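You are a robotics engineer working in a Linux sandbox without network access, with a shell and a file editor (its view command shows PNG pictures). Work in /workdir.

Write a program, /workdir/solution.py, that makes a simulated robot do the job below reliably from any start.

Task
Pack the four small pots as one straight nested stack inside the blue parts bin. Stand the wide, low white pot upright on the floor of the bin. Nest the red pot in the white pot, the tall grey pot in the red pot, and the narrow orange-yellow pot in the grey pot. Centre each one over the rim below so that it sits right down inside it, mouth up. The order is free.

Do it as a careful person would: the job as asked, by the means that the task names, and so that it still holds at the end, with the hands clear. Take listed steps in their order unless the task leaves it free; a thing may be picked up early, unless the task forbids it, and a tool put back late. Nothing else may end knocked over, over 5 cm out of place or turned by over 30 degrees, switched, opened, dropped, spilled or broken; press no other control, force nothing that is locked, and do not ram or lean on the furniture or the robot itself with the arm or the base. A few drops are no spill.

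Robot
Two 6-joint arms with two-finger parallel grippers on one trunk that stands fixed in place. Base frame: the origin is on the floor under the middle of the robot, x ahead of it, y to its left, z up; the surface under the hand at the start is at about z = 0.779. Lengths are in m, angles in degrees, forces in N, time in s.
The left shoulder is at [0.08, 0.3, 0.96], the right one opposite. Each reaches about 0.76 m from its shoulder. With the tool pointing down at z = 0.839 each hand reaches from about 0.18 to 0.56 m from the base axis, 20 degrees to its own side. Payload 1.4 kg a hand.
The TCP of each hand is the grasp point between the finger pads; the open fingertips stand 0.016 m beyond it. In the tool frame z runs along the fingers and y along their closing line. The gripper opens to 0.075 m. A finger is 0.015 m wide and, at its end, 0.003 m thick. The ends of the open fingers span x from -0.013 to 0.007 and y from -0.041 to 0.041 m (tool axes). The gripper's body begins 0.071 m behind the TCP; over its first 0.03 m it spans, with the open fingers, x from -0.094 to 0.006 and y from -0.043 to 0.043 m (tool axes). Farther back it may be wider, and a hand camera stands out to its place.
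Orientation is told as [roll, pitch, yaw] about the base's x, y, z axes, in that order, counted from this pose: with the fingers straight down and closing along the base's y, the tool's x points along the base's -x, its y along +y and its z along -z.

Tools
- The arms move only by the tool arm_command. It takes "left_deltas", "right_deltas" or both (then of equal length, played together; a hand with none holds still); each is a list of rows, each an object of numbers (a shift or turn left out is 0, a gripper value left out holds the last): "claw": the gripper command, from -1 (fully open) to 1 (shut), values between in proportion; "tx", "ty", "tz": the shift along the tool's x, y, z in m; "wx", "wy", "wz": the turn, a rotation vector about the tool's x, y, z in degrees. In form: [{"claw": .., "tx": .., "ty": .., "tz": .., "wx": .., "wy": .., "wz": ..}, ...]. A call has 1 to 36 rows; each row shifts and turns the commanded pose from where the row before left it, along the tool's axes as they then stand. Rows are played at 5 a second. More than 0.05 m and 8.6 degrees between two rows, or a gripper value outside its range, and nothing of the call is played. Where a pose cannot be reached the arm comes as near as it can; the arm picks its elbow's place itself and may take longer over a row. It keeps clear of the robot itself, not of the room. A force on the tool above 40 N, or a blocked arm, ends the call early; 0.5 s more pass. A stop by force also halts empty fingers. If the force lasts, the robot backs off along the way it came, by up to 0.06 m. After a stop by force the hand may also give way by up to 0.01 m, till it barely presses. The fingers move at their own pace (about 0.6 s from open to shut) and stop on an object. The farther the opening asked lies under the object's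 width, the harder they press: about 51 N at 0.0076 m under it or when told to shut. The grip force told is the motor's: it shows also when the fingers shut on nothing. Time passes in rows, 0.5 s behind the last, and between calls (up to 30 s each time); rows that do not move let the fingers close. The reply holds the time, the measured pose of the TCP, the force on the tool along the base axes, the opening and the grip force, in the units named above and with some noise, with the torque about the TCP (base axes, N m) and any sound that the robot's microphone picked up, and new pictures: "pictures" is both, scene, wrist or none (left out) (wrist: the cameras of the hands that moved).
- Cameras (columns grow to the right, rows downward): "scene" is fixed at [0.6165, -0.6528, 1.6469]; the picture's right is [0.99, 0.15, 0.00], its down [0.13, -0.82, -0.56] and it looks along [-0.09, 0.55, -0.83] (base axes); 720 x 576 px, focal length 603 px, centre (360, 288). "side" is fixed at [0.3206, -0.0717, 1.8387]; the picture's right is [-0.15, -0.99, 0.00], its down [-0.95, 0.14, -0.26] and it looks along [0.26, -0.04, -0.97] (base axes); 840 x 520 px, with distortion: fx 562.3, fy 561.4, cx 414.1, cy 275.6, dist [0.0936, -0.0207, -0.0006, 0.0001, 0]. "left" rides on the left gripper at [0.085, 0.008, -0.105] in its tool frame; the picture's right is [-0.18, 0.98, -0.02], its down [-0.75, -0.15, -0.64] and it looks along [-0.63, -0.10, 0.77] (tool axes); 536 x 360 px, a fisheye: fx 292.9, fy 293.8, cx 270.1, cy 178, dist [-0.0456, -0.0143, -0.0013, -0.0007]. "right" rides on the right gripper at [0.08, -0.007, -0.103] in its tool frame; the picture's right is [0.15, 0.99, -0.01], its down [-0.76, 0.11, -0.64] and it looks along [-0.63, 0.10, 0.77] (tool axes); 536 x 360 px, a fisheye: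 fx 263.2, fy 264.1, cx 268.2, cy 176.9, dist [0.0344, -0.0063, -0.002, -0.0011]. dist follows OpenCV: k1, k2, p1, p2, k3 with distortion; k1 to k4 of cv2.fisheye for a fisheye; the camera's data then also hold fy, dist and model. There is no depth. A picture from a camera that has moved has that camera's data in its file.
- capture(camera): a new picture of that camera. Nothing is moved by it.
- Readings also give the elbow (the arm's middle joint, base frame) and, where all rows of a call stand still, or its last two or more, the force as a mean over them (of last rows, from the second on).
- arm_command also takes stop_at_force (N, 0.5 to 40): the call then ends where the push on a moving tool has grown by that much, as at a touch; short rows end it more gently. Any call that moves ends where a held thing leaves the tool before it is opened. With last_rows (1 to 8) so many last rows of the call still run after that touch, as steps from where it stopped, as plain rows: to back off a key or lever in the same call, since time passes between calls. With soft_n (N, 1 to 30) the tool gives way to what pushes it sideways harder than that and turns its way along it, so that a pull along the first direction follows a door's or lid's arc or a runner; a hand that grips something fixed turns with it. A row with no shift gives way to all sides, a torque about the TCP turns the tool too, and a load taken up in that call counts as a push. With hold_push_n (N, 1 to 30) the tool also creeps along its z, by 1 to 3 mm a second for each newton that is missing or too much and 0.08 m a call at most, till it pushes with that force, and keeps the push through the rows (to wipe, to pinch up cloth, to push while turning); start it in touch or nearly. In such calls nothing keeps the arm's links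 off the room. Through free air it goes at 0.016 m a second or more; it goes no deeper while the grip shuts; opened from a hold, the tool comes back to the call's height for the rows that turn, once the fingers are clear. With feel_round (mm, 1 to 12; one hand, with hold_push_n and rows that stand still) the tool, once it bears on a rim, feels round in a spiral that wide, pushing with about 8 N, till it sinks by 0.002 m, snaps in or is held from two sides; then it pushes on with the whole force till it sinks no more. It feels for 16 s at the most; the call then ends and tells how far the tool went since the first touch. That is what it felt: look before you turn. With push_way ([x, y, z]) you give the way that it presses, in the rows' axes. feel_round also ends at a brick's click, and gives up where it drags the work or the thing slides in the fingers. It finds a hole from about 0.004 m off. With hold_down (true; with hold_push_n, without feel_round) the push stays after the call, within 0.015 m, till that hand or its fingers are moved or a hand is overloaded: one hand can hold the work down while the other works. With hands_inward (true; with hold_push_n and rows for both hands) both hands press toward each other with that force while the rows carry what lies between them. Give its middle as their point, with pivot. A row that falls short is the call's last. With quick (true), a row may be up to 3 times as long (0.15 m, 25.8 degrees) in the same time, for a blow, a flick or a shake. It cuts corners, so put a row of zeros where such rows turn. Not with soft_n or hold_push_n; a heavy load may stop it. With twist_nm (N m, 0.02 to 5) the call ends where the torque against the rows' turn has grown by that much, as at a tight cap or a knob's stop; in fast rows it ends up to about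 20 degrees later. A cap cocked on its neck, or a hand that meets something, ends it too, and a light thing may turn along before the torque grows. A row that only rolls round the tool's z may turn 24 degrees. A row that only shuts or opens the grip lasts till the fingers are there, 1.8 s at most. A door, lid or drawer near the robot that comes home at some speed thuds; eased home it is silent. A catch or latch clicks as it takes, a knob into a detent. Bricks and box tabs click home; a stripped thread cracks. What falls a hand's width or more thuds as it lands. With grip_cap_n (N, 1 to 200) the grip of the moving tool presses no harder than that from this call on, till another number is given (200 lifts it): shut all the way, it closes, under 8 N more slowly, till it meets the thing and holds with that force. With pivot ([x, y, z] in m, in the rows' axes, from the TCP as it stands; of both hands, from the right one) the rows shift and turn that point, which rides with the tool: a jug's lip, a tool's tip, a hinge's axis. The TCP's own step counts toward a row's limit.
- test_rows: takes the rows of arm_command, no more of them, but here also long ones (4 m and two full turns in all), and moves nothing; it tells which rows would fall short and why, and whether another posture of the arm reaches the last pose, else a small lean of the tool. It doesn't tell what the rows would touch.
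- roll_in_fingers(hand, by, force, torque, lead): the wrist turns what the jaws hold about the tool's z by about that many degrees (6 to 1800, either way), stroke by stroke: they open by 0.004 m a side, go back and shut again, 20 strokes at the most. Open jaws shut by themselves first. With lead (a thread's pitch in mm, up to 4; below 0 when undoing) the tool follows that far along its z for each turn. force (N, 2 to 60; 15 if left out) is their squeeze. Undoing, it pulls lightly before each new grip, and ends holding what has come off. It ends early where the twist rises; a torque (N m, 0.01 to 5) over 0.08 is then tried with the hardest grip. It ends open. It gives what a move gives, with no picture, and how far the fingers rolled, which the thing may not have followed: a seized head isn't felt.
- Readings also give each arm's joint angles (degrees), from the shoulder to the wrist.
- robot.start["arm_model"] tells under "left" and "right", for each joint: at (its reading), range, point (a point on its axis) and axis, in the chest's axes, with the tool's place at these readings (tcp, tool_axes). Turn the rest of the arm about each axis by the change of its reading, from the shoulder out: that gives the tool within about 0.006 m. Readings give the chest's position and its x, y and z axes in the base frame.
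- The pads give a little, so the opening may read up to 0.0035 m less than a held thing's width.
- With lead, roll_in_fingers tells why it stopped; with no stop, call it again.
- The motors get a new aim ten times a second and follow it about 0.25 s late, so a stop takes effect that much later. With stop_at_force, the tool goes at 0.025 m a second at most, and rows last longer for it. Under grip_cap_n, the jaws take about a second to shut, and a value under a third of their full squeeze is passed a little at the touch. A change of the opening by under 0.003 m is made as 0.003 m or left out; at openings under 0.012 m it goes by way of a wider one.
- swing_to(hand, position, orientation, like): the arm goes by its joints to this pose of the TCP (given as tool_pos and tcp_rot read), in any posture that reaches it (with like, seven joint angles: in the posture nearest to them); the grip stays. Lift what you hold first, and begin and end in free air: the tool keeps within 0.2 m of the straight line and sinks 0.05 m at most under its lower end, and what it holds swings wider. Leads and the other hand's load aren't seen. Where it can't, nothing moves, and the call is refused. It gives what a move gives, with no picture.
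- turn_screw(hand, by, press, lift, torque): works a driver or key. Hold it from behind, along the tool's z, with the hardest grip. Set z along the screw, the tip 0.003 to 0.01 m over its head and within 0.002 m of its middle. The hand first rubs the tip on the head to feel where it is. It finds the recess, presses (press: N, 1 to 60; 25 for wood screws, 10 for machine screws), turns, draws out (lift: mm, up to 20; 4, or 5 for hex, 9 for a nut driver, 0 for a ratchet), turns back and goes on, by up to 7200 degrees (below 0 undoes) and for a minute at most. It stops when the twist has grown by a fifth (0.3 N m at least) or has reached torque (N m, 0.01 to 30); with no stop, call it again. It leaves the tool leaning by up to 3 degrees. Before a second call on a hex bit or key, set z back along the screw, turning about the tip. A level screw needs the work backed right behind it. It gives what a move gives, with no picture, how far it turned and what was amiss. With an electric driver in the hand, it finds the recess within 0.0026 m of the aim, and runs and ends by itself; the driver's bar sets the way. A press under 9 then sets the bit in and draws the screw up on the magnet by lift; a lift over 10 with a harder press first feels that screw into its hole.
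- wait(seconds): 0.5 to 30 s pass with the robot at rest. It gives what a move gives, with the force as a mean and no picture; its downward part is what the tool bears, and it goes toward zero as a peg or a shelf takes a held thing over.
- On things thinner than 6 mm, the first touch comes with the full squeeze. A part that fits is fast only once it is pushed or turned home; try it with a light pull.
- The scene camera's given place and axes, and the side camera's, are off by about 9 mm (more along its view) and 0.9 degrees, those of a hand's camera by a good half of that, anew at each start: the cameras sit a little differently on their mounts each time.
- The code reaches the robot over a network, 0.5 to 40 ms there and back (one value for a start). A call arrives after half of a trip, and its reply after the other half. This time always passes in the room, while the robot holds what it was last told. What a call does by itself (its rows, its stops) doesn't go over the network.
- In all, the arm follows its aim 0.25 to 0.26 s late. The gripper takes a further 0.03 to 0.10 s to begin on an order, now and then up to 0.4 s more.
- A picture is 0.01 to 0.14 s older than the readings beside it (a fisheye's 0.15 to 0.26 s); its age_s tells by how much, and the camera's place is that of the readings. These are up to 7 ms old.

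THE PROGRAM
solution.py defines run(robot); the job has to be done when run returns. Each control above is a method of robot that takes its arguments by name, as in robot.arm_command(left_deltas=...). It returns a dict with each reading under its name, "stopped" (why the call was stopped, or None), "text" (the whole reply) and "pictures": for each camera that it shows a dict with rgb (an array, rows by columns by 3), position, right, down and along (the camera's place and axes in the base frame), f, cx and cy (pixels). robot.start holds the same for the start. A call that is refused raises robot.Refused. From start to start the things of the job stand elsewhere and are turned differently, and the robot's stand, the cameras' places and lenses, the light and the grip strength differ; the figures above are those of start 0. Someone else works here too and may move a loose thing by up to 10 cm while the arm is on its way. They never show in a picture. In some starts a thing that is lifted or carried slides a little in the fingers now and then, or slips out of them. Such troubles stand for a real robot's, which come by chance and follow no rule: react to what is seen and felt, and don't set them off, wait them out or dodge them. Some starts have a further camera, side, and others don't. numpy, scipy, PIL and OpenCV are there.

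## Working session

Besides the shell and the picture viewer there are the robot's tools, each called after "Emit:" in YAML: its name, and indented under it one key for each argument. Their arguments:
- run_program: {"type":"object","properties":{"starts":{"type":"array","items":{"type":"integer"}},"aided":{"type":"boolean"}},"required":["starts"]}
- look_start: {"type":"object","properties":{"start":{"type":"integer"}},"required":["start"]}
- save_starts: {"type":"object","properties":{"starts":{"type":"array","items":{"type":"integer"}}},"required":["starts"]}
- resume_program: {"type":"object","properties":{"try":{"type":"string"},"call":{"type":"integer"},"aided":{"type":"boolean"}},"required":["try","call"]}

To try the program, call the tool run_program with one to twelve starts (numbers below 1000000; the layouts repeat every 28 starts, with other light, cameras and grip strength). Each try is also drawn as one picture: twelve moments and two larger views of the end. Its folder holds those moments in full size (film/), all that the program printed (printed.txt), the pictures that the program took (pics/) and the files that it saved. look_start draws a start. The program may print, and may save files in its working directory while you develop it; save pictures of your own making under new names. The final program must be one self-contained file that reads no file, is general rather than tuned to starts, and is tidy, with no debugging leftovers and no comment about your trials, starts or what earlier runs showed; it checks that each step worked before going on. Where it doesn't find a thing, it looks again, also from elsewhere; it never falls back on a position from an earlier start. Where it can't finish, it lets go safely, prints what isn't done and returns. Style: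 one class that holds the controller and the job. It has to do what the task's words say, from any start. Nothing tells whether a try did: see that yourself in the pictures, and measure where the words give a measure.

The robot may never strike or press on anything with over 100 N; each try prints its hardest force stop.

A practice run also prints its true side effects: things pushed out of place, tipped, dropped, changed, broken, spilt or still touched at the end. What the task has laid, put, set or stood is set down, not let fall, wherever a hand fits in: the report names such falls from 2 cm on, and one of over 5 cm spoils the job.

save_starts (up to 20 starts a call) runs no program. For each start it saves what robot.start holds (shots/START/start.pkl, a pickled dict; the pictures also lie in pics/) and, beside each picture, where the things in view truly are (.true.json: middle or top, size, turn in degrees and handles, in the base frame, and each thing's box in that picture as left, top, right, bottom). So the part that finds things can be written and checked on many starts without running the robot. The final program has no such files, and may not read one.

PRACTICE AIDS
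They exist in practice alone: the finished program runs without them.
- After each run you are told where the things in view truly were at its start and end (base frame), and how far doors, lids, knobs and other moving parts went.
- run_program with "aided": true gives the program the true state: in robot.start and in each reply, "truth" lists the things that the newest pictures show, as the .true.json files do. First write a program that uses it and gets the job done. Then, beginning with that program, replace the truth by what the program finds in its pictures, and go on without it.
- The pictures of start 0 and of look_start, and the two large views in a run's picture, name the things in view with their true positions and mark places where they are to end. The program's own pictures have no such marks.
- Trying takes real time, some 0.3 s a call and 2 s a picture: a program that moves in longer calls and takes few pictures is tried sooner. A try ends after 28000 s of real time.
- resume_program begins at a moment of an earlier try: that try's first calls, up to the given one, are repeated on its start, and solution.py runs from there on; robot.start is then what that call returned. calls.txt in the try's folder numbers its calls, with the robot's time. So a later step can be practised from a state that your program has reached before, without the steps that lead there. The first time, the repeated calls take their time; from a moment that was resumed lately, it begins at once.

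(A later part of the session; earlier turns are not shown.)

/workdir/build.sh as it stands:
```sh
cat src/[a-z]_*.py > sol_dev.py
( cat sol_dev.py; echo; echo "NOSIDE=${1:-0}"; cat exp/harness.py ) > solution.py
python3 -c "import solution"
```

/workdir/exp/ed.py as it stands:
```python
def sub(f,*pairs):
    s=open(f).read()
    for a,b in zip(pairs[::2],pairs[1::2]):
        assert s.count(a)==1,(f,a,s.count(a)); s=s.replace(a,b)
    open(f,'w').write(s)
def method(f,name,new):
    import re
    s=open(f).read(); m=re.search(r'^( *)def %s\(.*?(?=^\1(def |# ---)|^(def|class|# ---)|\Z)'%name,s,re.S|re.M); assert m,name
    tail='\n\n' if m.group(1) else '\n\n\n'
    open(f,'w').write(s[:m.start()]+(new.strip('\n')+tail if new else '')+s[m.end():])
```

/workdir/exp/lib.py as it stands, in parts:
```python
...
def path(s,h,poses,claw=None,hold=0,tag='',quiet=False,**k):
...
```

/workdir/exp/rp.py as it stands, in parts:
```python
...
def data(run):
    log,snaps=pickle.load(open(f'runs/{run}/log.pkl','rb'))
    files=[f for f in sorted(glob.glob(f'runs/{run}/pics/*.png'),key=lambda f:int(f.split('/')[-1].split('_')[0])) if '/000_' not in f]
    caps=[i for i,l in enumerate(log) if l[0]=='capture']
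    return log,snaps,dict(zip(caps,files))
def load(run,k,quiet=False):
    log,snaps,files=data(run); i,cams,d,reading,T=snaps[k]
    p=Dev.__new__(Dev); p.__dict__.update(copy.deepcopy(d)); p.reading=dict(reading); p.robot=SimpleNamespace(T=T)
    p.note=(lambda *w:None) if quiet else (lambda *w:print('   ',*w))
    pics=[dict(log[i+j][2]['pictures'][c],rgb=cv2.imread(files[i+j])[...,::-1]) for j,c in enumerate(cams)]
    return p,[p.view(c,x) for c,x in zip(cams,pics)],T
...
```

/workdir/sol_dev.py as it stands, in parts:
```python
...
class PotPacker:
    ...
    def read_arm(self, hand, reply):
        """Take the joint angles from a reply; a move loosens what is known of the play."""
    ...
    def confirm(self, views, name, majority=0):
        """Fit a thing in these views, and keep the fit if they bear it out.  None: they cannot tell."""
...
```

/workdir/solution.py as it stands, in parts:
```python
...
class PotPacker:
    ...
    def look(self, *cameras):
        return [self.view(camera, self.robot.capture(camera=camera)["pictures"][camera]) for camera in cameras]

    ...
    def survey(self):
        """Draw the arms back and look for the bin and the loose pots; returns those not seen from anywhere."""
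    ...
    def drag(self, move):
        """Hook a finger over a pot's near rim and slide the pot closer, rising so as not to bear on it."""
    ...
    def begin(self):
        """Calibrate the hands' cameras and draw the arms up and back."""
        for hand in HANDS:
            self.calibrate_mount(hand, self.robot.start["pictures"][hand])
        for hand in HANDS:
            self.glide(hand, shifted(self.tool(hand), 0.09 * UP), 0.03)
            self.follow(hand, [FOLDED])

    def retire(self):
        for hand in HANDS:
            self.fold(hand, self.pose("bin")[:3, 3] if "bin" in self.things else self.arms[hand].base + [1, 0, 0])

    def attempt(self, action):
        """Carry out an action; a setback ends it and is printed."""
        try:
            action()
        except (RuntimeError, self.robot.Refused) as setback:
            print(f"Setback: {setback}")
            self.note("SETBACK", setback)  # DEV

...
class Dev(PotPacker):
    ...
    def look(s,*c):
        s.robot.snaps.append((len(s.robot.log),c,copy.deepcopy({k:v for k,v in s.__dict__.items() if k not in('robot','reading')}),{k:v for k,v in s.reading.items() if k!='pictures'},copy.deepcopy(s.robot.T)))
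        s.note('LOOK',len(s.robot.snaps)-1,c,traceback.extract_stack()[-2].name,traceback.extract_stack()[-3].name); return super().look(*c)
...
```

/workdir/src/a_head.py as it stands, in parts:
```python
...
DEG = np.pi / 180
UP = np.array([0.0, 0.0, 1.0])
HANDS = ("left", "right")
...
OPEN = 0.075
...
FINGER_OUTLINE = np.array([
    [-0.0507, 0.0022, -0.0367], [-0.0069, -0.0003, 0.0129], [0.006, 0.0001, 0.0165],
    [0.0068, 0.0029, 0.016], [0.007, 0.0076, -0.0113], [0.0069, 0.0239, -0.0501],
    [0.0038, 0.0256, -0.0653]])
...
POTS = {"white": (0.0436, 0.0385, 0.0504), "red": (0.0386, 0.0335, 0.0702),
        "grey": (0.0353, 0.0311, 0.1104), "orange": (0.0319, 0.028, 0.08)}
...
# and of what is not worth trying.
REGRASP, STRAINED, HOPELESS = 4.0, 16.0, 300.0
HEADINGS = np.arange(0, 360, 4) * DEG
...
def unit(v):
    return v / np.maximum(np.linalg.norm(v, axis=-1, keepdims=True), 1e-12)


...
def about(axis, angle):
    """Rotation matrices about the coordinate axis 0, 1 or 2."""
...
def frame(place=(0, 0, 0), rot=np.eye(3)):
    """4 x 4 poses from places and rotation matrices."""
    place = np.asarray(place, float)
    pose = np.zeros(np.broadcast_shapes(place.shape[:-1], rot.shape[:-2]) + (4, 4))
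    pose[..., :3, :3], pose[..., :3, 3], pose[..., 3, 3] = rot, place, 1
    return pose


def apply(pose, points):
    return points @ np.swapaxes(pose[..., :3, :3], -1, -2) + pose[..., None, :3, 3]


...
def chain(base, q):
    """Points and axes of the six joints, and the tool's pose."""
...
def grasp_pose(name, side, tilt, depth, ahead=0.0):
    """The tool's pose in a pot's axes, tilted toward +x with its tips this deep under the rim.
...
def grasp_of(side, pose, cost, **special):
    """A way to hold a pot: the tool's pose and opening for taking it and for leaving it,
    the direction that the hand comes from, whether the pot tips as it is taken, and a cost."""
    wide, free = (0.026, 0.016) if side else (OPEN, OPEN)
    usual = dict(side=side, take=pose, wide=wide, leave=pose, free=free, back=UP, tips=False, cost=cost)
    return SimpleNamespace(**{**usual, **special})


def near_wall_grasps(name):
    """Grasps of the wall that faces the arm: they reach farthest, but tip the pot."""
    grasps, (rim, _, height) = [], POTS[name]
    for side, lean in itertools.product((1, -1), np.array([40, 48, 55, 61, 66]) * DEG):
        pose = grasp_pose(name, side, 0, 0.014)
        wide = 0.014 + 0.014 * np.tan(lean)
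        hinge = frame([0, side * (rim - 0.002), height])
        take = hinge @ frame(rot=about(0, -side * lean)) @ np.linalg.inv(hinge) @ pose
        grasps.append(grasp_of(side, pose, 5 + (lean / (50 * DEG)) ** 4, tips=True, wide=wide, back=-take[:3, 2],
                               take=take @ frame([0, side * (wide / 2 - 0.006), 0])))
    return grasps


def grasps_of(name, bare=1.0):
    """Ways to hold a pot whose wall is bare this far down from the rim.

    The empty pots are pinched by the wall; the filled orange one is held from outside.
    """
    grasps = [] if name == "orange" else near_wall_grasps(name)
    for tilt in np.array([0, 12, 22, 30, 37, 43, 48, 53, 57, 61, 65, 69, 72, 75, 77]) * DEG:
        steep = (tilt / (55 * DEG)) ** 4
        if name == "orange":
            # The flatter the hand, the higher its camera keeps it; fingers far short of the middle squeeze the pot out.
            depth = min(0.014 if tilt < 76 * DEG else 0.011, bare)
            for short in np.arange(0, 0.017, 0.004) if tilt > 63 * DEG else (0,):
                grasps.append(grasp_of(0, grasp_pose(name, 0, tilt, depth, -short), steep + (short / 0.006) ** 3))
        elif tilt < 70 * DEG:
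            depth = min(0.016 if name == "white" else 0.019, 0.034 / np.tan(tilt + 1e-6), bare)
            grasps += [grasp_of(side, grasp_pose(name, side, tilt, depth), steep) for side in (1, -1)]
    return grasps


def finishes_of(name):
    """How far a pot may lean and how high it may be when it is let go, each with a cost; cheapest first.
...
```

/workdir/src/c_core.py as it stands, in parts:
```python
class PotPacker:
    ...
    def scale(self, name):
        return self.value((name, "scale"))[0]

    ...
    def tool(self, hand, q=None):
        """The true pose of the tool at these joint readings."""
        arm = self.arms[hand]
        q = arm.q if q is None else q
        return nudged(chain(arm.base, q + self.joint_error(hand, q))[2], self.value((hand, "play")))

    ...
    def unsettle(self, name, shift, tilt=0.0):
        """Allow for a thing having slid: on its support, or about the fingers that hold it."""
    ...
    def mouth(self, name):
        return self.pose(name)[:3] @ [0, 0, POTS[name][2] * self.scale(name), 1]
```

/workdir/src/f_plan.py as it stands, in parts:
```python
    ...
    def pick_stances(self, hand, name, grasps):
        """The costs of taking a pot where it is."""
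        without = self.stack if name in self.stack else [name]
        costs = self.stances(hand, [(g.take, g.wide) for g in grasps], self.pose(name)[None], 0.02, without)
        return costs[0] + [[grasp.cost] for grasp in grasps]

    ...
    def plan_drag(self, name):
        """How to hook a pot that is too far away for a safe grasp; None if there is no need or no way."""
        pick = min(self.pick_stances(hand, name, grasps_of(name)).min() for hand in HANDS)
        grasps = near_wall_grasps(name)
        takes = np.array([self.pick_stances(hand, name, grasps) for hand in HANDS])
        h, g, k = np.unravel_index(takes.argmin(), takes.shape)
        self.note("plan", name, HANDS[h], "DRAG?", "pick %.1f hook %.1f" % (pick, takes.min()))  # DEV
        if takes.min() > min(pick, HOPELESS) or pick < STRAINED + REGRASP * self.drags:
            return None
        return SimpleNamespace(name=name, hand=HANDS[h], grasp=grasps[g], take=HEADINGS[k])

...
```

View /workdir/v/a.png

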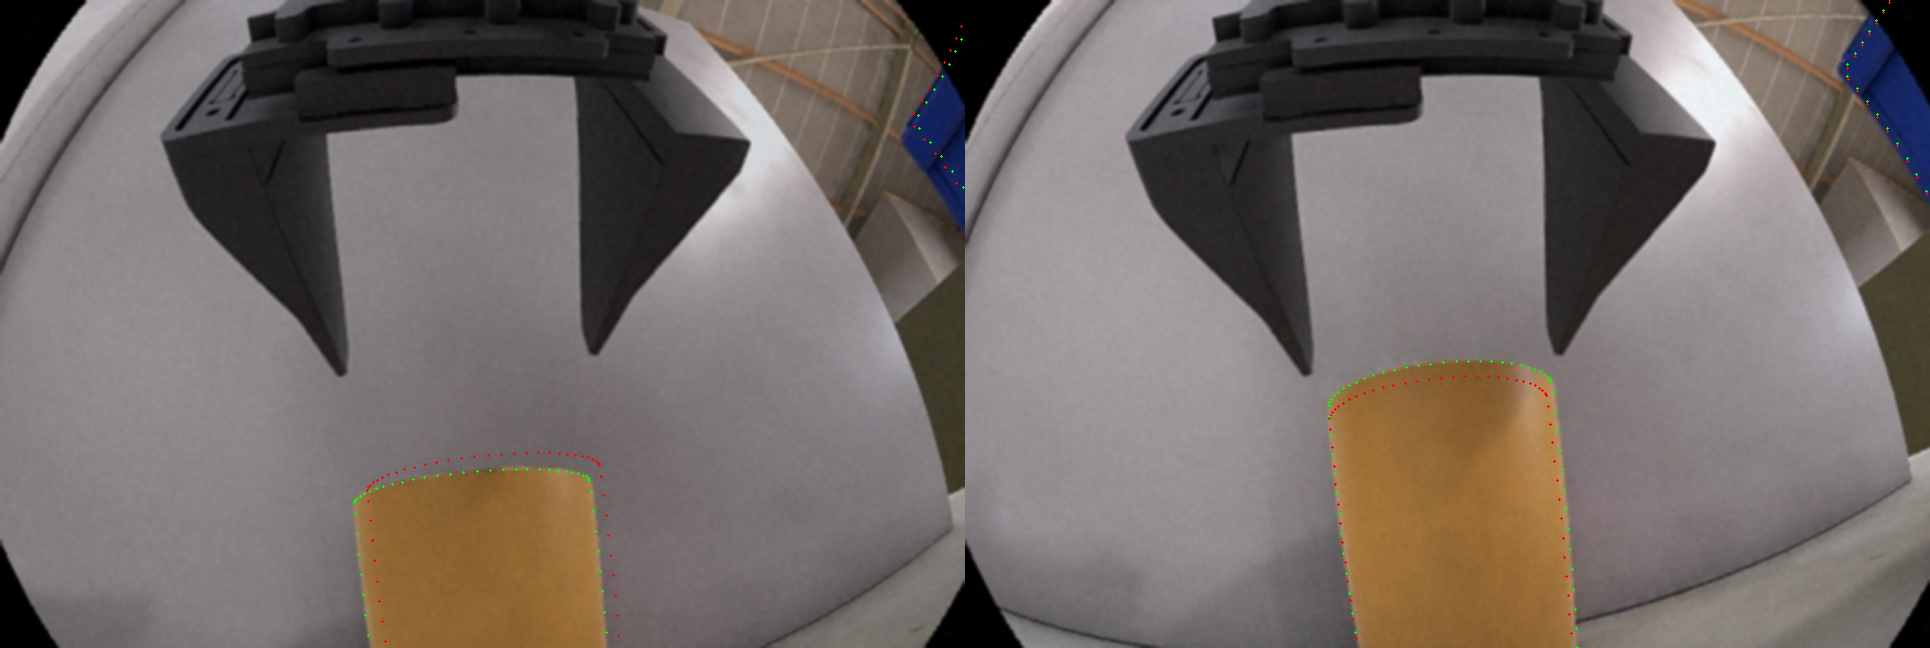

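```bash
cd /workdir && export OMP_NUM_THREADS=1 && cat > exp/c1.py <<'E'
import sys; sys.path[:0]=['exp']
from rp import *
for d in sorted(glob.glob('runs/018_*')):
    try: log,snaps,files=data(d[5:])
    except Exception: continue
    out=[]
    for k,(i,cams,st,reading,T) in enumerate(snaps):
        for j,c in enumerate(cams):
            if c in HANDS:
                a=st['arms'][c]; e=chain(a.base,a.q)[2]@a.mount; out.append((np.array(log[i+j][2]['pictures'][c]['position'])-e[:3,3])*1e3)
                if d.endswith('t24') and k in(24,25): print('   ',k,out[-1],log[i+j][2]['pictures'][c].get('age_s'))
    S=lambda st:[round(st['mean'][st['slots'][n,'scale']][0],3) for n in(*POTS,'bin')]
    print(d,np.sqrt(np.mean(np.square(out),0)),np.abs(out).max(0),'scales',np.array(S(snaps[1][2])),np.array(S(st)),'true',[T[n]['size'][::2] for n in POTS],round(T['bin']['size'][1]/.223,3))
E
python3 exp/c1.py
```

```text
runs/018_start16 [0.162 0.178 0.246] [0.332 0.471 0.706] scales [1.002 0.996 1.    0.994 0.959] [1.01  1.007 1.003 0.997 0.969] true [[0.09, 0.05], [0.08, 0.07], [0.074, 0.11], [0.066, 0.08]] 0.969
    24 [0.077 0.038 0.09 ] 0.166
    25 [ 0.337 -0.049 -0.153] 0.168
runs/018_start24 [0.236 0.179 0.293] [0.514 0.55  0.795] scales [1.002 1.    1.003 0.989 1.013] [1.005 1.004 1.017 0.988 1.011] true [[0.09, 0.05], [0.08, 0.07], [0.074, 0.11], [0.066, 0.08]] 1.018
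runs/018_start25 [0.29  0.232 0.251] [0.451 0.47  0.424] scales [1.009 0.996 0.989 1.003 0.95 ] [1.013 1.005 0.989 0.998 0.952] true [[0.09, 0.05], [0.08, 0.07], [0.074, 0.11], [0.066, 0.08]] 0.969
runs/018_start26 [0.223 0.217 0.166] [0.714 0.496 0.471] scales [1.003 0.999 0.997 0.99  1.011] [1.009 1.002 1.003 0.993 1.007] true [[0.09, 0.05], [0.08, 0.07], [0.074, 0.11], [0.066, 0.08]] 1.013
runs/018_start4 [0.251 0.203 0.197] [0.44  0.547 0.526] scales [1.003 0.999 1.    0.998 1.01 ] [1.006 1.007 1.01  0.993 1.016] true [[0.09, 0.05], [0.08, 0.07], [0.074, 0.11], [0.066, 0.08]] 1.022
runs/018_start56 [0.243 0.136 0.27 ] [0.523 0.477 0.522] scales [0.995 1.005 1.001 0.997 0.999] [1.005 1.005 1.003 0.991 0.992] true [[0.09, 0.05], [0.08, 0.07], [0.074, 0.11], [0.066, 0.08]] 1.0
runs/018_start57 [0.212 0.203 0.135] [0.357 0.547 0.333] scales [1.    1.    0.996 0.992 1.014] [1.008 1.003 0.996 0.988 1.012] true [[0.09, 0.05], [0.08, 0.07], [0.074, 0.11], [0.066, 0.08]] 1.022
runs/018_start58 [0.189 0.181 0.152] [0.402 0.279 0.415] scales [0.993 1.004 1.004 0.996 1.004] [1.002 1.005 1.007 0.99  1.004] true [[0.09, 0.05], [0.08, 0.07], [0.074, 0.11], [0.066, 0.08]] 1.013
runs/018_start59 [0.185 0.209 0.133] [0.485 0.326 0.308] scales [1.002 0.999 0.997 0.998 0.988] [1.007 1.007 1.004 0.991 0.997] true [[0.09, 0.05], [0.08, 0.07], [0.074, 0.11], [0.066, 0.08]] 1.0
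runs/018_start61 [0.226 0.284 0.185] [0.488 0.594 0.408] scales [1.    0.998 1.    0.992 1.005] [1.002 1.004 1.    0.99  1.   ] true [[0.09, 0.05], [0.08, 0.07], [0.074, 0.11], [0.066, 0.08]] 1.009
runs/018_start63 [0.278 0.234 0.285] [0.457 0.428 0.596] scales [1.005 0.988 1.003 0.999 0.945] [1.008 0.994 1.009 0.992 0.945] true [[0.09, 0.05], [0.08, 0.07], [0.074, 0.11], [0.066, 0.08]] 0.951
```

```bash
cd /workdir && export OMP_NUM_THREADS=1 && cat > exp/c2.py <<'E'
import sys; sys.path[:0]=['exp']
from rp import *
for d in sys.argv[1:]:
    try: log,snaps,files=data(d[5:])
    except Exception: continue
    for k,(i,cams,st,reading,T) in enumerate(snaps):
        m=st.get('move')
        if len(cams)==1 and m and m.name=='orange' and not m.grasp.side and 'orange' not in st['stack']:
            p,views,T=load(d[5:],k,True); p.unsettle('orange',.006); p.confirm(views,'orange'); h=m.hand
            for j in range(i+1,snaps[k+1][0]):
                n,kw,r=log[j]
                if n!='arm_command': continue
                if 'claw' in kw[h+'_deltas'][0]: break
                p.read_arm(h,r)
            if kw[h+'_deltas'][0].get('claw',-1)<-.9: continue
            t=p.tool(h); tip=apply(t,FINGER_OUTLINE)[2]-p.mouth('orange'); fw=unit(t[:3,2]*[1,1,0]); hd=np.arctan2(fw[1],fw[0])/DEG
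            T2=snaps[k+2][4]; ok=r[h+'_width']>.05
            print(d[5:],j,'tilt %.0f ahead %.1f lat %.1f depth %.1f'%(np.arccos(-t[2,2])/DEG,tip@fw*1e3,tip@t[:3,1]*1e3,-tip[2]*1e3),'relyaw %.0f'%((T['orange']['yaw']-hd)%36),'w',r[h+'_width'],'f',r[h+'_gripper_force'],'scale %.3f'%p.scale('orange'),'' if ok else 'MISS %s'%((np.array(T2['orange']['centre'])-T['orange']['centre'])*1e3))
E
python3 exp/c2.py runs/014_* runs/018_*
```

```text
014_start14 190 tilt 61 ahead 8.9 lat -0.9 depth 11.5 relyaw 1 w 0.0616 f 54.1 scale 0.984 
014_start15 205 tilt 69 ahead 8.1 lat -0.6 depth 14.1 relyaw 16 w 0.0648 f 57.1 scale 0.988 
014_start17 190 tilt 48 ahead 6.4 lat 0.2 depth 11.6 relyaw 3 w 0.0625 f 60.1 scale 0.986 
014_start20 237 tilt 69 ahead 8.2 lat 0.3 depth 13.3 relyaw 6 w 0.0632 f 53.6 scale 0.998 
014_start23 174 tilt 48 ahead 5.9 lat 1.4 depth 12.2 relyaw 24 w 0.0642 f 52.7 scale 0.986 
014_start24 160 tilt 73 ahead -13.8 lat 0.6 depth 23.1 relyaw 8 w 0.0461 f 0.0 scale 0.980 MISS [ 14. -11.   0.]
014_start25 201 tilt 37 ahead 2.1 lat 0.1 depth 13.3 relyaw 18 w 0.0649 f 57.6 scale 0.996 
014_start27 176 tilt 73 ahead 7.5 lat -0.2 depth 13.2 relyaw 23 w 0.0644 f 55.3 scale 0.993 
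014_start32 223 tilt 73 ahead -7.4 lat -0.4 depth 22.3 relyaw 25 w 0.0511 f 34.7 scale 0.993 
014_start47 169 tilt 73 ahead 8.3 lat 0.3 depth 13.5 relyaw 13 w 0.0644 f 57.9 scale 0.979 
014_start48 254 tilt 73 ahead 8.2 lat 0.2 depth 10.8 relyaw 6 w 0.0632 f 54.2 scale 0.988 
018_start16 209 tilt 75 ahead 2.5 lat 0.5 depth 18.1 relyaw 30 w 0.0618 f 51.5 scale 0.989 
018_start24 157 tilt 77 ahead 0.1 lat 0.3 depth 6.6 relyaw 8 w 0.0461 f 0.0 scale 0.980 MISS [17. -9.  0.]
018_start24 246 tilt 77 ahead -3.8 lat 0.8 depth 11.8 relyaw 16 w 0.0461 f 0.0 scale 0.983 MISS [14. -3.  0.]
018_start24 413 tilt 77 ahead -8.6 lat 0.3 depth 9.8 relyaw 31 w 0.0461 f 0.0 scale 0.987 MISS [20.  5.  0.]
018_start24 457 tilt 77 ahead -3.5 lat -0.4 depth 8.7 relyaw 32 w 0.0461 f 0.0 scale 0.987 MISS [17. -2.  0.]
018_start24 504 tilt 77 ahead -4.0 lat 0.3 depth 10.5 relyaw 1 w 0.0614 f 51.8 scale 0.987 
018_start25 153 tilt 37 ahead 3.6 lat 1.2 depth 13.7 relyaw 18 w 0.0649 f 58.3 scale 1.000 
018_start26 249 tilt 77 ahead 3.8 lat -1.2 depth 10.6 relyaw 3 w 0.0618 f 55.2 scale 0.990 
018_start4 263 tilt 72 ahead 4.4 lat 0.1 depth 12.7 relyaw 20 w 0.065 f 59.1 scale 0.990 
018_start56 173 tilt 72 ahead 3.6 lat 1.4 depth 12.4 relyaw 25 w 0.0644 f 50.8 scale 0.992 
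018_start57 190 tilt 72 ahead 3.2 lat -0.9 depth 10.7 relyaw 11 w 0.0617 f 58.0 scale 0.988 
018_start58 156 tilt 43 ahead 4.8 lat 0.8 depth 12.3 relyaw 13 w 0.0645 f 50.8 scale 0.987 
018_start59 161 tilt 48 ahead 7.2 lat -0.1 depth 11.9 relyaw 3 w 0.0624 f 55.2 scale 0.995 
018_start61 166 tilt 53 ahead 6.8 lat -1.3 depth 14.6 relyaw 21 w 0.0648 f 51.2 scale 0.988 
018_start63 162 tilt 30 ahead -0.3 lat 0.4 depth 11.0 relyaw 0 w 0.0617 f 54.9 scale 0.994 
```

```bash
cd /workdir && export OMP_NUM_THREADS=1 && cat > exp/c3.py <<'E'
import sys; sys.path[:0]=['exp']
from rp import *
for d in sys.argv[1:]:
    try: log,snaps,files=data(d[5:])
    except Exception: continue
    for k,(i,cams,st,reading,T) in enumerate(snaps):
        m=st.get('move')
        if len(cams)==1 and m and m.name=='orange' and m.grasp.side:
            p,views,T=load(d[5:],k,True); p.unsettle('orange',.006); p.confirm(views,'orange'); h=m.hand; out=[]
            fw=unit((p.mouth('orange')-p.arms[h].base)*[1,1,0])
            for j in range(i+1,snaps[k+1][0]-1):
                n,kw,r=log[j]
                if n!='arm_command': continue
                p.read_arm(h,r); t=p.tool(h); tips=apply(t,np.array([[0,s*r[h+'_width']/2,.0147] for s in(1,-1)])); tip=tips[tips[:,2].argmax()]-p.mouth('orange')
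                out.append('(%.0f %.0f %.1f)'%(tip@fw*1e3+30,tip@np.cross(UP,fw)*1e3,tip[2]*1e3))
            T2=snaps[k+2][4]
            print(d[5:],i,'lean %.0f'%(np.arccos(-t[2,2])/DEG),'r %.3f'%((T['orange']['centre']-p.arms[h].base)@fw),'relyaw %.0f'%((T['orange']['yaw']-np.arctan2(fw[1],fw[0])/DEG)%36),*out[-4:],'GAIN %.0f'%(-(np.array(T2['orange']['centre'])-T['orange']['centre'])@fw*1e3))
E
python3 exp/c3.py runs/018_*
```

```text
018_start24 175 lean 68 r 0.787 relyaw 4 (17 10 -1.2) (17 9 -1.3) (-17 8 1.7) (-18 8 23.9) GAIN 7
018_start24 197 lean 67 r 0.780 relyaw 9 (17 9 1.6) (16 9 -1.6) (-17 9 1.9) (-19 9 23.6) GAIN 6
018_start24 221 lean 64 r 0.773 relyaw 14 (17 8 0.8) (16 9 -1.2) (-17 10 2.2) (-16 8 32.5) GAIN 2
018_start24 264 lean 68 r 0.785 relyaw 27 (16 10 -2.0) (16 9 -0.2) (-17 8 2.0) (-17 6 26.5) GAIN 0
018_start24 286 lean 68 r 0.785 relyaw 27 (18 8 7.3) (18 10 7.1) (-15 7 4.4) (-15 7 28.8) GAIN -2
018_start24 313 lean 68 r 0.787 relyaw 28 (19 10 7.6) (19 9 7.7) (-16 8 4.2) (-17 8 25.9) GAIN -4
018_start24 337 lean 69 r 0.792 relyaw 28 (-5 14 14.2) (16 9 3.2) (16 9 6.9) (-3 13 37.4) GAIN -2
018_start24 360 lean 68 r 0.794 relyaw 29 (12 7 -1.0) (14 8 11.4) (-21 7 0.5) (-21 8 26.8) GAIN 0
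018_start24 382 lean 67 r 0.793 relyaw 31 (13 8 -0.8) (13 10 1.6) (-20 7 0.8) (-22 6 20.4) GAIN 22
018_start24 431 lean 68 r 0.790 relyaw 17 (15 8 1.8) (16 10 -2.1) (-18 8 0.5) (-20 7 23.1) GAIN 22
018_start24 475 lean 67 r 0.785 relyaw 4 (16 11 1.0) (17 10 -2.1) (-19 9 -0.0) (-22 9 21.3) GAIN 24
018_start26 215 lean 57 r 0.762 relyaw 5 (15 -7 -2.2) (14 -6 -2.8) (-21 -8 0.4) (-22 -9 26.7) GAIN 25
018_start4 236 lean 41 r 0.763 relyaw 32 (-19 -6 0.0) (-19 -6 24.3) (-509 -12 141.6) (-556 -145 136.3) GAIN 23
```

```bash
cd /workdir && export OMP_NUM_THREADS=1; python3 - <<'E'
import sys; sys.path[:0]=['exp']
from ed import *
method('src/a_head.py','near_wall_grasps','''
def near_wall_grasp(name, side, lean, wide, cost):
    """A grasp of the wall that faces the arm: it reaches farthest, but tips the pot."""
    rim, _, height = POTS[name]
    pose = grasp_pose(name, side, 0, 0.014)
    hinge = frame([0, side * (rim - 0.002), height])
    take = hinge @ frame(rot=about(0, -side * lean)) @ np.linalg.inv(hinge) @ pose
    return grasp_of(side, pose, cost, tips=True, wide=wide, back=-take[:3, 2],
                    take=take @ frame([0, side * (wide / 2 - 0.006), 0]))
''')
sub('src/a_head.py','''    grasps = [] if name == "orange" else near_wall_grasps(name)
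''','''    grasps = []
''','np.arange(0, 0.017, 0.004)','np.arange(0, 0.007, 0.002)','(short / 0.006) ** 3','(short / 0.003) ** 3',
'''for side in (1, -1)]
    return grasps''','''for side in (1, -1)]
    if name != "orange":
        grasps += [near_wall_grasp(name, side, lean, 0.014 * (1 + np.tan(lean)), 5 + (lean / (50 * DEG)) ** 4)
                   for side in (1, -1) for lean in np.array([40, 48, 55, 61, 66]) * DEG]
    return grasps''','REGRASP, STRAINED, HOPELESS = 4.0, 16.0, 300.0','REGRASP, STRAINED, HOPELESS = 4.0, 10.0, 300.0')
sub('src/f_plan.py','''        grasps = near_wall_grasps(name)
''','''        grasps = [near_wall_grasp(name, side, lean, OPEN, (lean / (38 * DEG)) ** 4)
                  for side in (1, -1) for lean in np.arange(33, 70, 3) * DEG]
''','''        if takes.min() > min(pick, HOPELESS) or pick < STRAINED + REGRASP * self.drags:''','''        if takes.min() > HOPELESS or pick < STRAINED * (1 + self.drags / 4):''')
E
sh build.sh; cat >> solution.py <<'E'

def experiment(s):
    s.begin(); name='orange'
    for lean in (None,54,60):
        s.survey(); c0=np.array(s.robot.T[name]['centre'])
        s.drags=-4; m=s.plan_drag(name)
        if lean:
            grasps=[near_wall_grasp(name,side,lean*DEG,OPEN,0) for side in(1,-1)]
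            takes=np.array([s.pick_stances(h,name,grasps) for h in HANDS]); h,g,k=np.unravel_index(takes.argmin(),takes.shape)
            m=SimpleNamespace(name=name,hand=HANDS[h],grasp=grasps[g],take=HEADINGS[k])
            if takes.min()>30: continue
        s.attempt(lambda:s.drag(m)); s.look('scene',m.hand); print('lean %.0f'%(np.arccos(-m.grasp.take[2,2])/DEG),'moved',((s.robot.T[name]['centre']-c0)*1e3).round(),s.robot.T[name]['tilt'])
    s.retire()
Dev.run=experiment
E
```

```text
(no output)
```

Emit:
run_program:
  starts: [0,16,24,4,21,27,26,52]
  aided: true

```text
start 0: the program ran to its end; ended at 121 s after 70 calls; force stops 0; side effects: none; picture: runs/019_start0/film.png
truly, at the start (base frame, m): oil pot middle [0.509, -0.004, 0.804], turned -132.0 degrees; tote top [0.533, -0.211, 0.783], turned -87.0 degrees; spare pot middle [0.678, -0.433, 0.814], turned 179.0 degrees; brush jar middle [0.741, -0.26, 0.834], turned 27.0 degrees; resin pot middle [0.762, -0.014, 0.819], turned -175.0 degrees; parts bin middle [0.533, -0.211, 0.837], turned -87.0 degrees
truly, at the end (base frame, m): oil pot middle [0.446, -0.003, 0.804], turned -130.0 degrees; tote top [0.533, -0.211, 0.783], turned -87.0 degrees; spare pot middle [0.678, -0.433, 0.814], turned 179.0 degrees; brush jar middle [0.741, -0.26, 0.834], turned 27.0 degrees; resin pot middle [0.695, 0.007, 0.819], turned -157.0 degrees; parts bin middle [0.533, -0.211, 0.837], turned -87.0 degrees
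lean 48 moved [-26. -13.   0.] 0
lean 57 moved [-18.  17.   0.] 0
lean 63 moved [-23.  17.   0.] 0

start 16: the program ran to its end; ended at 98 s after 57 calls; force stops 0; side effects: none; picture: runs/019_start16/film.png
truly, at the start (base frame, m): oil pot middle [0.689, 0.126, 0.807], turned 43.0 degrees; tote top [0.622, -0.168, 0.786], turned 59.0 degrees; spare pot middle [0.527, -0.392, 0.817], turned -127.0 degrees; brush jar middle [0.664, -0.335, 0.837], turned 40.0 degrees; resin pot middle [0.808, 0.108, 0.822], turned 50.0 degrees; parts bin middle [0.622, -0.168, 0.838], turned 59.0 degrees
truly, at the end (base frame, m): oil pot middle [0.726, 0.099, 0.807], turned 35.0 degrees; tote top [0.622, -0.168, 0.786], turned 59.0 degrees; spare pot middle [0.527, -0.392, 0.817], turned -127.0 degrees; brush jar middle [0.664, -0.335, 0.837], turned 40.0 degrees; resin pot middle [0.787, 0.142, 0.822], turned 52.0 degrees; parts bin middle [0.622, -0.168, 0.838], turned 59.0 degrees
Setback: the fingers did not get round the orange pot
lean 57 moved [0. 0. 0.] 0
Setback: the orange pot is no longer where it was
lean 57 moved [ 9. 29.  0.] 0
lean 63 moved [-30.   5.   0.] 0

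start 24: the program ran to its end; ended at 110 s after 61 calls; force stops 0; side effects: none; picture: runs/019_start24/film.png
truly, at the start (base frame, m): oil pot middle [0.588, 0.357, 0.813], turned -10.0 degrees; tote top [0.578, 0.019, 0.791], turned -95.0 degrees; spare pot middle [0.521, -0.165, 0.823], turned -130.0 degrees; brush jar middle [0.752, -0.093, 0.843], turned 101.0 degrees; resin pot middle [0.815, 0.155, 0.828], turned -76.0 degrees; parts bin middle [0.578, 0.019, 0.847], turned -95.0 degrees
truly, at the end (base frame, m): oil pot middle [0.588, 0.357, 0.813], turned -10.0 degrees; tote top [0.578, 0.019, 0.791], turned -95.0 degrees; spare pot middle [0.521, -0.165, 0.823], turned -130.0 degrees; brush jar middle [0.752, -0.093, 0.843], turned 101.0 degrees; resin pot middle [0.733, 0.18, 0.828], turned -69.0 degrees; parts bin middle [0.578, 0.019, 0.847], turned -95.0 degrees
lean 54 moved [-30.  12.   0.] 0
lean 57 moved [-25.  12.   0.] 0
lean 63 moved [-27.   1.   0.] 0

start 4: the program ran to its end; ended at 113 s after 66 calls; force stops 0; side effects: none; picture: runs/019_start4/film.png
truly, at the start (base frame, m): oil pot middle [0.626, 0.318, 0.81], turned -144.0 degrees; tote top [0.589, -0.043, 0.788], turned 136.0 degrees; spare pot middle [0.618, -0.325, 0.82], turned -18.0 degrees; brush jar middle [0.777, -0.242, 0.839], turned -95.0 degrees; resin pot middle [0.818, 0.212, 0.824], turned -155.0 degrees; parts bin middle [0.589, -0.043, 0.844], turned 136.0 degrees
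truly, at the end (base frame, m): oil pot middle [0.609, 0.325, 0.81], turned -152.0 degrees; tote top [0.589, -0.043, 0.788], turned 136.0 degrees; spare pot middle [0.618, -0.325, 0.82], turned -18.0 degrees; brush jar middle [0.777, -0.242, 0.839], turned -95.0 degrees; resin pot middle [0.737, 0.231, 0.824], turned -149.0 degrees; parts bin middle [0.589, -0.043, 0.844], turned 136.0 degrees
lean 54 moved [-28.   1.   0.] 0
lean 57 moved [-29.  10.   0.] 0
lean 63 moved [-24.   8.   0.] 0

start 21: the program ran to its end; ended at 110 s after 64 calls; force stops 0; side effects: none; picture: runs/019_start21/film.png
truly, at the start (base frame, m): oil pot middle [0.704, 0.337, 0.805], turned -39.0 degrees; tote top [0.549, -0.007, 0.784], turned -11.0 degrees; spare pot middle [0.75, -0.283, 0.815], turned -135.0 degrees; brush jar middle [0.763, -0.159, 0.835], turned 95.0 degrees; resin pot middle [0.791, 0.198, 0.82], turned 5.0 degrees; parts bin middle [0.549, -0.007, 0.837], turned -11.0 degrees
truly, at the end (base frame, m): oil pot middle [0.704, 0.337, 0.805], turned -39.0 degrees; tote top [0.549, -0.007, 0.784], turned -11.0 degrees; spare pot middle [0.75, -0.283, 0.815], turned -135.0 degrees; brush jar middle [0.763, -0.159, 0.835], turned 95.0 degrees; resin pot middle [0.711, 0.205, 0.82], turned 2.0 degrees; parts bin middle [0.549, -0.007, 0.837], turned -11.0 degrees
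lean 48 moved [-32.   9.   0.] 0
lean 57 moved [-25.   0.   0.] 0
lean 63 moved [-23.  -2.   0.] 0

start 27: the program ran to its end; ended at 110 s after 63 calls; force stops 0; side effects: none; picture: runs/019_start27/film.png
truly, at the start (base frame, m): oil pot middle [0.613, 0.186, 0.803], turned 77.0 degrees; tote top [0.615, 0.003, 0.782], turned -70.0 degrees; spare pot middle [0.658, -0.278, 0.813], turned -138.0 degrees; brush jar middle [0.772, -0.164, 0.833], turned 164.0 degrees; resin pot middle [0.807, 0.306, 0.818], turned -45.0 degrees; parts bin middle [0.615, 0.003, 0.835], turned -70.0 degrees
truly, at the end (base frame, m): oil pot middle [0.613, 0.186, 0.803], turned 77.0 degrees; tote top [0.615, 0.003, 0.782], turned -70.0 degrees; spare pot middle [0.658, -0.278, 0.813], turned -138.0 degrees; brush jar middle [0.772, -0.164, 0.833], turned 164.0 degrees; resin pot middle [0.719, 0.299, 0.818], turned -44.0 degrees
lean 48 moved [-31.   1.   0.] 0
lean 57 moved [-31.  -3.   0.] 0
lean 63 moved [-26.  -5.   0.] 0

start 26: the program ran to its end; ended at 41 s after 27 calls; force stops 0; side effects: none; picture: runs/019_start26/film.png
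truly, at the start (base frame, m): oil pot middle [0.58, 0.171, 0.812], turned 166.0 degrees; tote top [0.549, -0.166, 0.791], turned 120.0 degrees; spare pot middle [0.606, -0.535, 0.822], turned -22.0 degrees; brush jar middle [0.769, -0.289, 0.842], turned 113.0 degrees; resin pot middle [0.767, -0.017, 0.827], turned 135.0 degrees; parts bin middle [0.549, -0.166, 0.846], turned 120.0 degrees
truly, at the end (base frame, m): oil pot middle [0.58, 0.171, 0.812], turned 166.0 degrees; tote top [0.549, -0.166, 0.791], turned 120.0 degrees; spare pot middle [0.606, -0.535, 0.822], turned -22.0 degrees; brush jar middle [0.769, -0.289, 0.842], turned 113.0 degrees; resin pot middle [0.736, -0.11, 0.827], turned 135.0 degrees; parts bin middle [0.549, -0.166, 0.846], turned 120.0 degrees
Setback: the orange pot is no longer where it was
lean 57 moved [-31. -93.   0.] 0

start 52: the program ran to its end; ended at 113 s after 65 calls; force stops 0; side effects: none; picture: runs/019_start52/film.png
truly, at the start (base frame, m): oil pot middle [0.588, 0.357, 0.813], turned -10.0 degrees; tote top [0.578, 0.019, 0.791], turned -95.0 degrees; spare pot middle [0.521, -0.165, 0.823], turned -130.0 degrees; brush jar middle [0.752, -0.093, 0.843], turned 101.0 degrees; resin pot middle [0.815, 0.155, 0.828], turned -76.0 degrees; parts bin middle [0.578, 0.019, 0.847], turned -95.0 degrees
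truly, at the end (base frame, m): oil pot middle [0.588, 0.357, 0.813], turned -10.0 degrees; tote top [0.578, 0.019, 0.791], turned -95.0 degrees; spare pot middle [0.521, -0.165, 0.823], turned -130.0 degrees; brush jar middle [0.752, -0.093, 0.843], turned 101.0 degrees; resin pot middle [0.736, 0.171, 0.828], turned -73.0 degrees; parts bin middle [0.578, 0.019, 0.847], turned -95.0 degrees
lean 54 moved [-27.   6.   0.] 0
lean 57 moved [-25.  10.   0.] 0
lean 63 moved [-27.   0.   0.] 0
```

```bash
cd /workdir && export OMP_NUM_THREADS=1 && sh build.sh; python3 exp/c3.py runs/019_*; grep -h -m1 DRAG runs/019_*/log.txt; awk '{n=substr($1,2)+0} n>=133 && n<=172' runs/018_start4/log.txt | grep -v "settle\|fit .* bin" | cut -c1-170
```

```text
019_start0 16 lean 47 r 0.758 relyaw 19 (-6 -9 15.1) (13 -6 -2.7) (13 -6 -6.9) (-21 -6 -3.9) GAIN 29
019_start0 36 lean 56 r 0.751 relyaw 30 (-8 8 13.5) (14 4 0.2) (14 5 -6.3) (-21 6 -4.2) GAIN 24
#10 plan orange right DRAG? pick 8.2 hook 4.3
#10 plan orange left DRAG? pick 22.5 hook 20.2
#10 plan orange left DRAG? pick 4.9 hook 3.7
#10 plan orange left DRAG? pick 72.6 hook 6.0
#10 plan orange left DRAG? pick 411.3 hook 6.3
#10 plan orange left DRAG? pick 6.0 hook 3.9
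#10 plan orange left DRAG? pick 24.6 hook 5.7
#10 plan orange left DRAG? pick 25.6 hook 5.7
#133 LOOK 22 ('right', 'scene', 'side') trouble watch
#136   chk bin ri+ sc+ si+ err [ 0.7 -5.7  1.2] tilt 0.0/0
#136 fit scene red 0.66 61 0.74
#136 fit side red 0.56 49 0.91
#136   chk red ri. sc+ si+ err [ 2.3 -7.4  3.4] tilt 0.4/0
#136 fit right grey 0.79 57 0.51
#136 fit scene grey 0.87 45 0.54
#136 fit side grey 0.69 29 0.55
#136   chk grey ri+ sc+ si+ err [-0.3 -8.9  2.7] tilt 2.2/2
#136 TELL lifted grey est [ 189.3 -181.4    3.3] true [ 192. -180.    4.] tilt 2 0 rel 17.0 red [0.578, -0.065, 0.827] F [-2.8, -0.3, -3.4] w 0.007 q [  5.  64.  49.  -0.
#136 finish 0 0.0 cost 0.1735796871626534
#137 LOOK 23 ('right', 'scene', 'side', 'left') trouble watch
#141   chk bin ri. sc+ si+ le+ err [ 0.7 -5.8  1.2] tilt 0.0/0
#141 fit scene red 0.68 50 0.61
#141 fit side red 0.39 41 0.76
#141   chk red ri. sc+ si+ le. err [ 3.8 -4.9  3.3] tilt 0.3/0
#141 fit right grey 0.85 56 0.49
#141 fit scene grey 0.95 53 0.58
#141 fit side grey 0.19 39 0.62
#141 fit left grey 0.62 17 0.35
#141   chk grey ri+ sc+ siX le+ err [ 3.7 -6.9  2.3] tilt 1.1/2
#144 LOOK 24 ('right', 'scene', 'side', 'left') trouble watch
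#148   chk bin ri+ sc+ si+ le+ err [ 0.9 -5.9  1.2] tilt 0.0/0
#148 fit scene red 0.63 46 0.57
#148 fit side red 0.13 33 0.62
#148   chk red ri. sc+ siX le. err [ 3.8 -5.8  3.2] tilt 0.4/0
#148 fit right grey 0.7 58 0.52
#148 fit scene grey 0.95 48 0.55
#148 fit side grey 0.48 38 0.64
#148   chk grey ri+ sc+ si+ le. err [ 3.1 -7.5  3.7] tilt 1.6/1
#150 TELL hover grey est [-0.2  0.  74.2] true [ 0.  2. 74.] tilt 0 0 rel 4.0 red [0.578, -0.065, 0.827] F [-4.0, -2.2, -1.6] w 0.0058 q [ 24.  25.  96.  -5. -12.  -3.]
#151 LOOK 25 ('right', 'scene', 'side', 'left') trouble enter
#155   chk bin ri+ sc+ si+ le+ err [ 0.4 -5.4  1.2] tilt 0.0/0
#155 fit scene red 0.34 43 0.52
#155 fit side red 0.08 37 0.68
#155   chk red ri. scX siX le. err [ 3.3 -5.1  3.2] tilt 0.4/0
#155 fit scene red 0.34 43 0.52
#155 fit side red 0.07 21 0.39
#155   chk red ri. scX si. le. err [ 3.3 -5.1  3.2] tilt 0.4/0
#155 fit right grey 0.68 59 0.52
#155 fit scene grey 0.95 40 0.47
#155 fit side grey 0.42 32 0.55
#155   chk grey ri+ sc+ si+ le. err [ 5.1 -6.9  4.5] tilt 0.4/0
#155 TELL entered grey est [ 1.  -0.8 53.1] true [-1.  1. 52.] tilt 0 0 rel 4.0 red [0.578, -0.065, 0.827] F [1.1, 1.2, 1.7] w 0.0058 q [ 25.  27. 100.  -9. -12.  -4.]
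#158 LOOK 26 ('right', 'scene', 'side', 'left') trouble watch
#162   chk bin ri. sc+ si+ le+ err [ 0.2 -5.4  1.3] tilt 0.0/0
#162 fit scene red 0.61 46 0.57
#162 fit side red 0.23 38 0.7
#162   chk red ri. sc+ siX le. err [ 3.6 -6.   3.3] tilt 0.4/0
#162 fit right grey 0.71 58 0.52
#162 fit scene grey 0.96 50 0.57
#162 fit side grey 0.46 37 0.61
#162   chk grey ri+ sc+ si+ le. err [ 3.3 -8.1  5.1] tilt 0.4/1
#164 TELL hover grey est [-2.2 -0.4 72.7] true [-2.  1. 72.] tilt 1 0 rel 4.0 red [0.578, -0.065, 0.827] F [-3.4, -2.0, -1.3] w 0.0058 q [ 25.  25.  97.  -4. -11.  -4.]
#165 LOOK 27 ('right', 'scene', 'side', 'left') trouble enter
#169   chk bin ri+ sc+ si+ le+ err [ 0.  -5.2  1.3] tilt 0.0/0
#169 fit scene red 0.35 44 0.54
#169 fit side red 0.07 28 0.52
#169   chk red ri. scX siX le. err [ 3.4 -5.8  3.3] tilt 0.4/0
#169 fit scene red 0.35 44 0.54
#169 fit side red 0.06 27 0.51
#169   chk red ri. scX siX le. err [ 3.4 -5.8  3.3] tilt 0.4/0
#169 fit right grey 0.66 58 0.52
#169 fit scene grey 0.94 43 0.5
#169 fit side grey 0.53 34 0.58
#169   chk grey ri+ sc+ si+ le. err [ 5.  -7.1  4.3] tilt 0.2/1
#169 TELL entered grey est [-0.4  1.8 52.8] true [-2.  3. 52.] tilt 1 0 rel 4.0 red [0.578, -0.065, 0.827] F [0.3, 0.5, 1.9] w 0.0058 q [ 25.  27.  99.  -9. -11.  -4.]
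#171 LOOK 28 ('right', 'scene', 'side', 'left') trouble watchTraceback (most recent call last):
  File "/workdir/exp/c3.py", line 16, in <module>
    T2=snaps[k+2][4]
       ~~~~~^^^^^
IndexError: list index out of range
```

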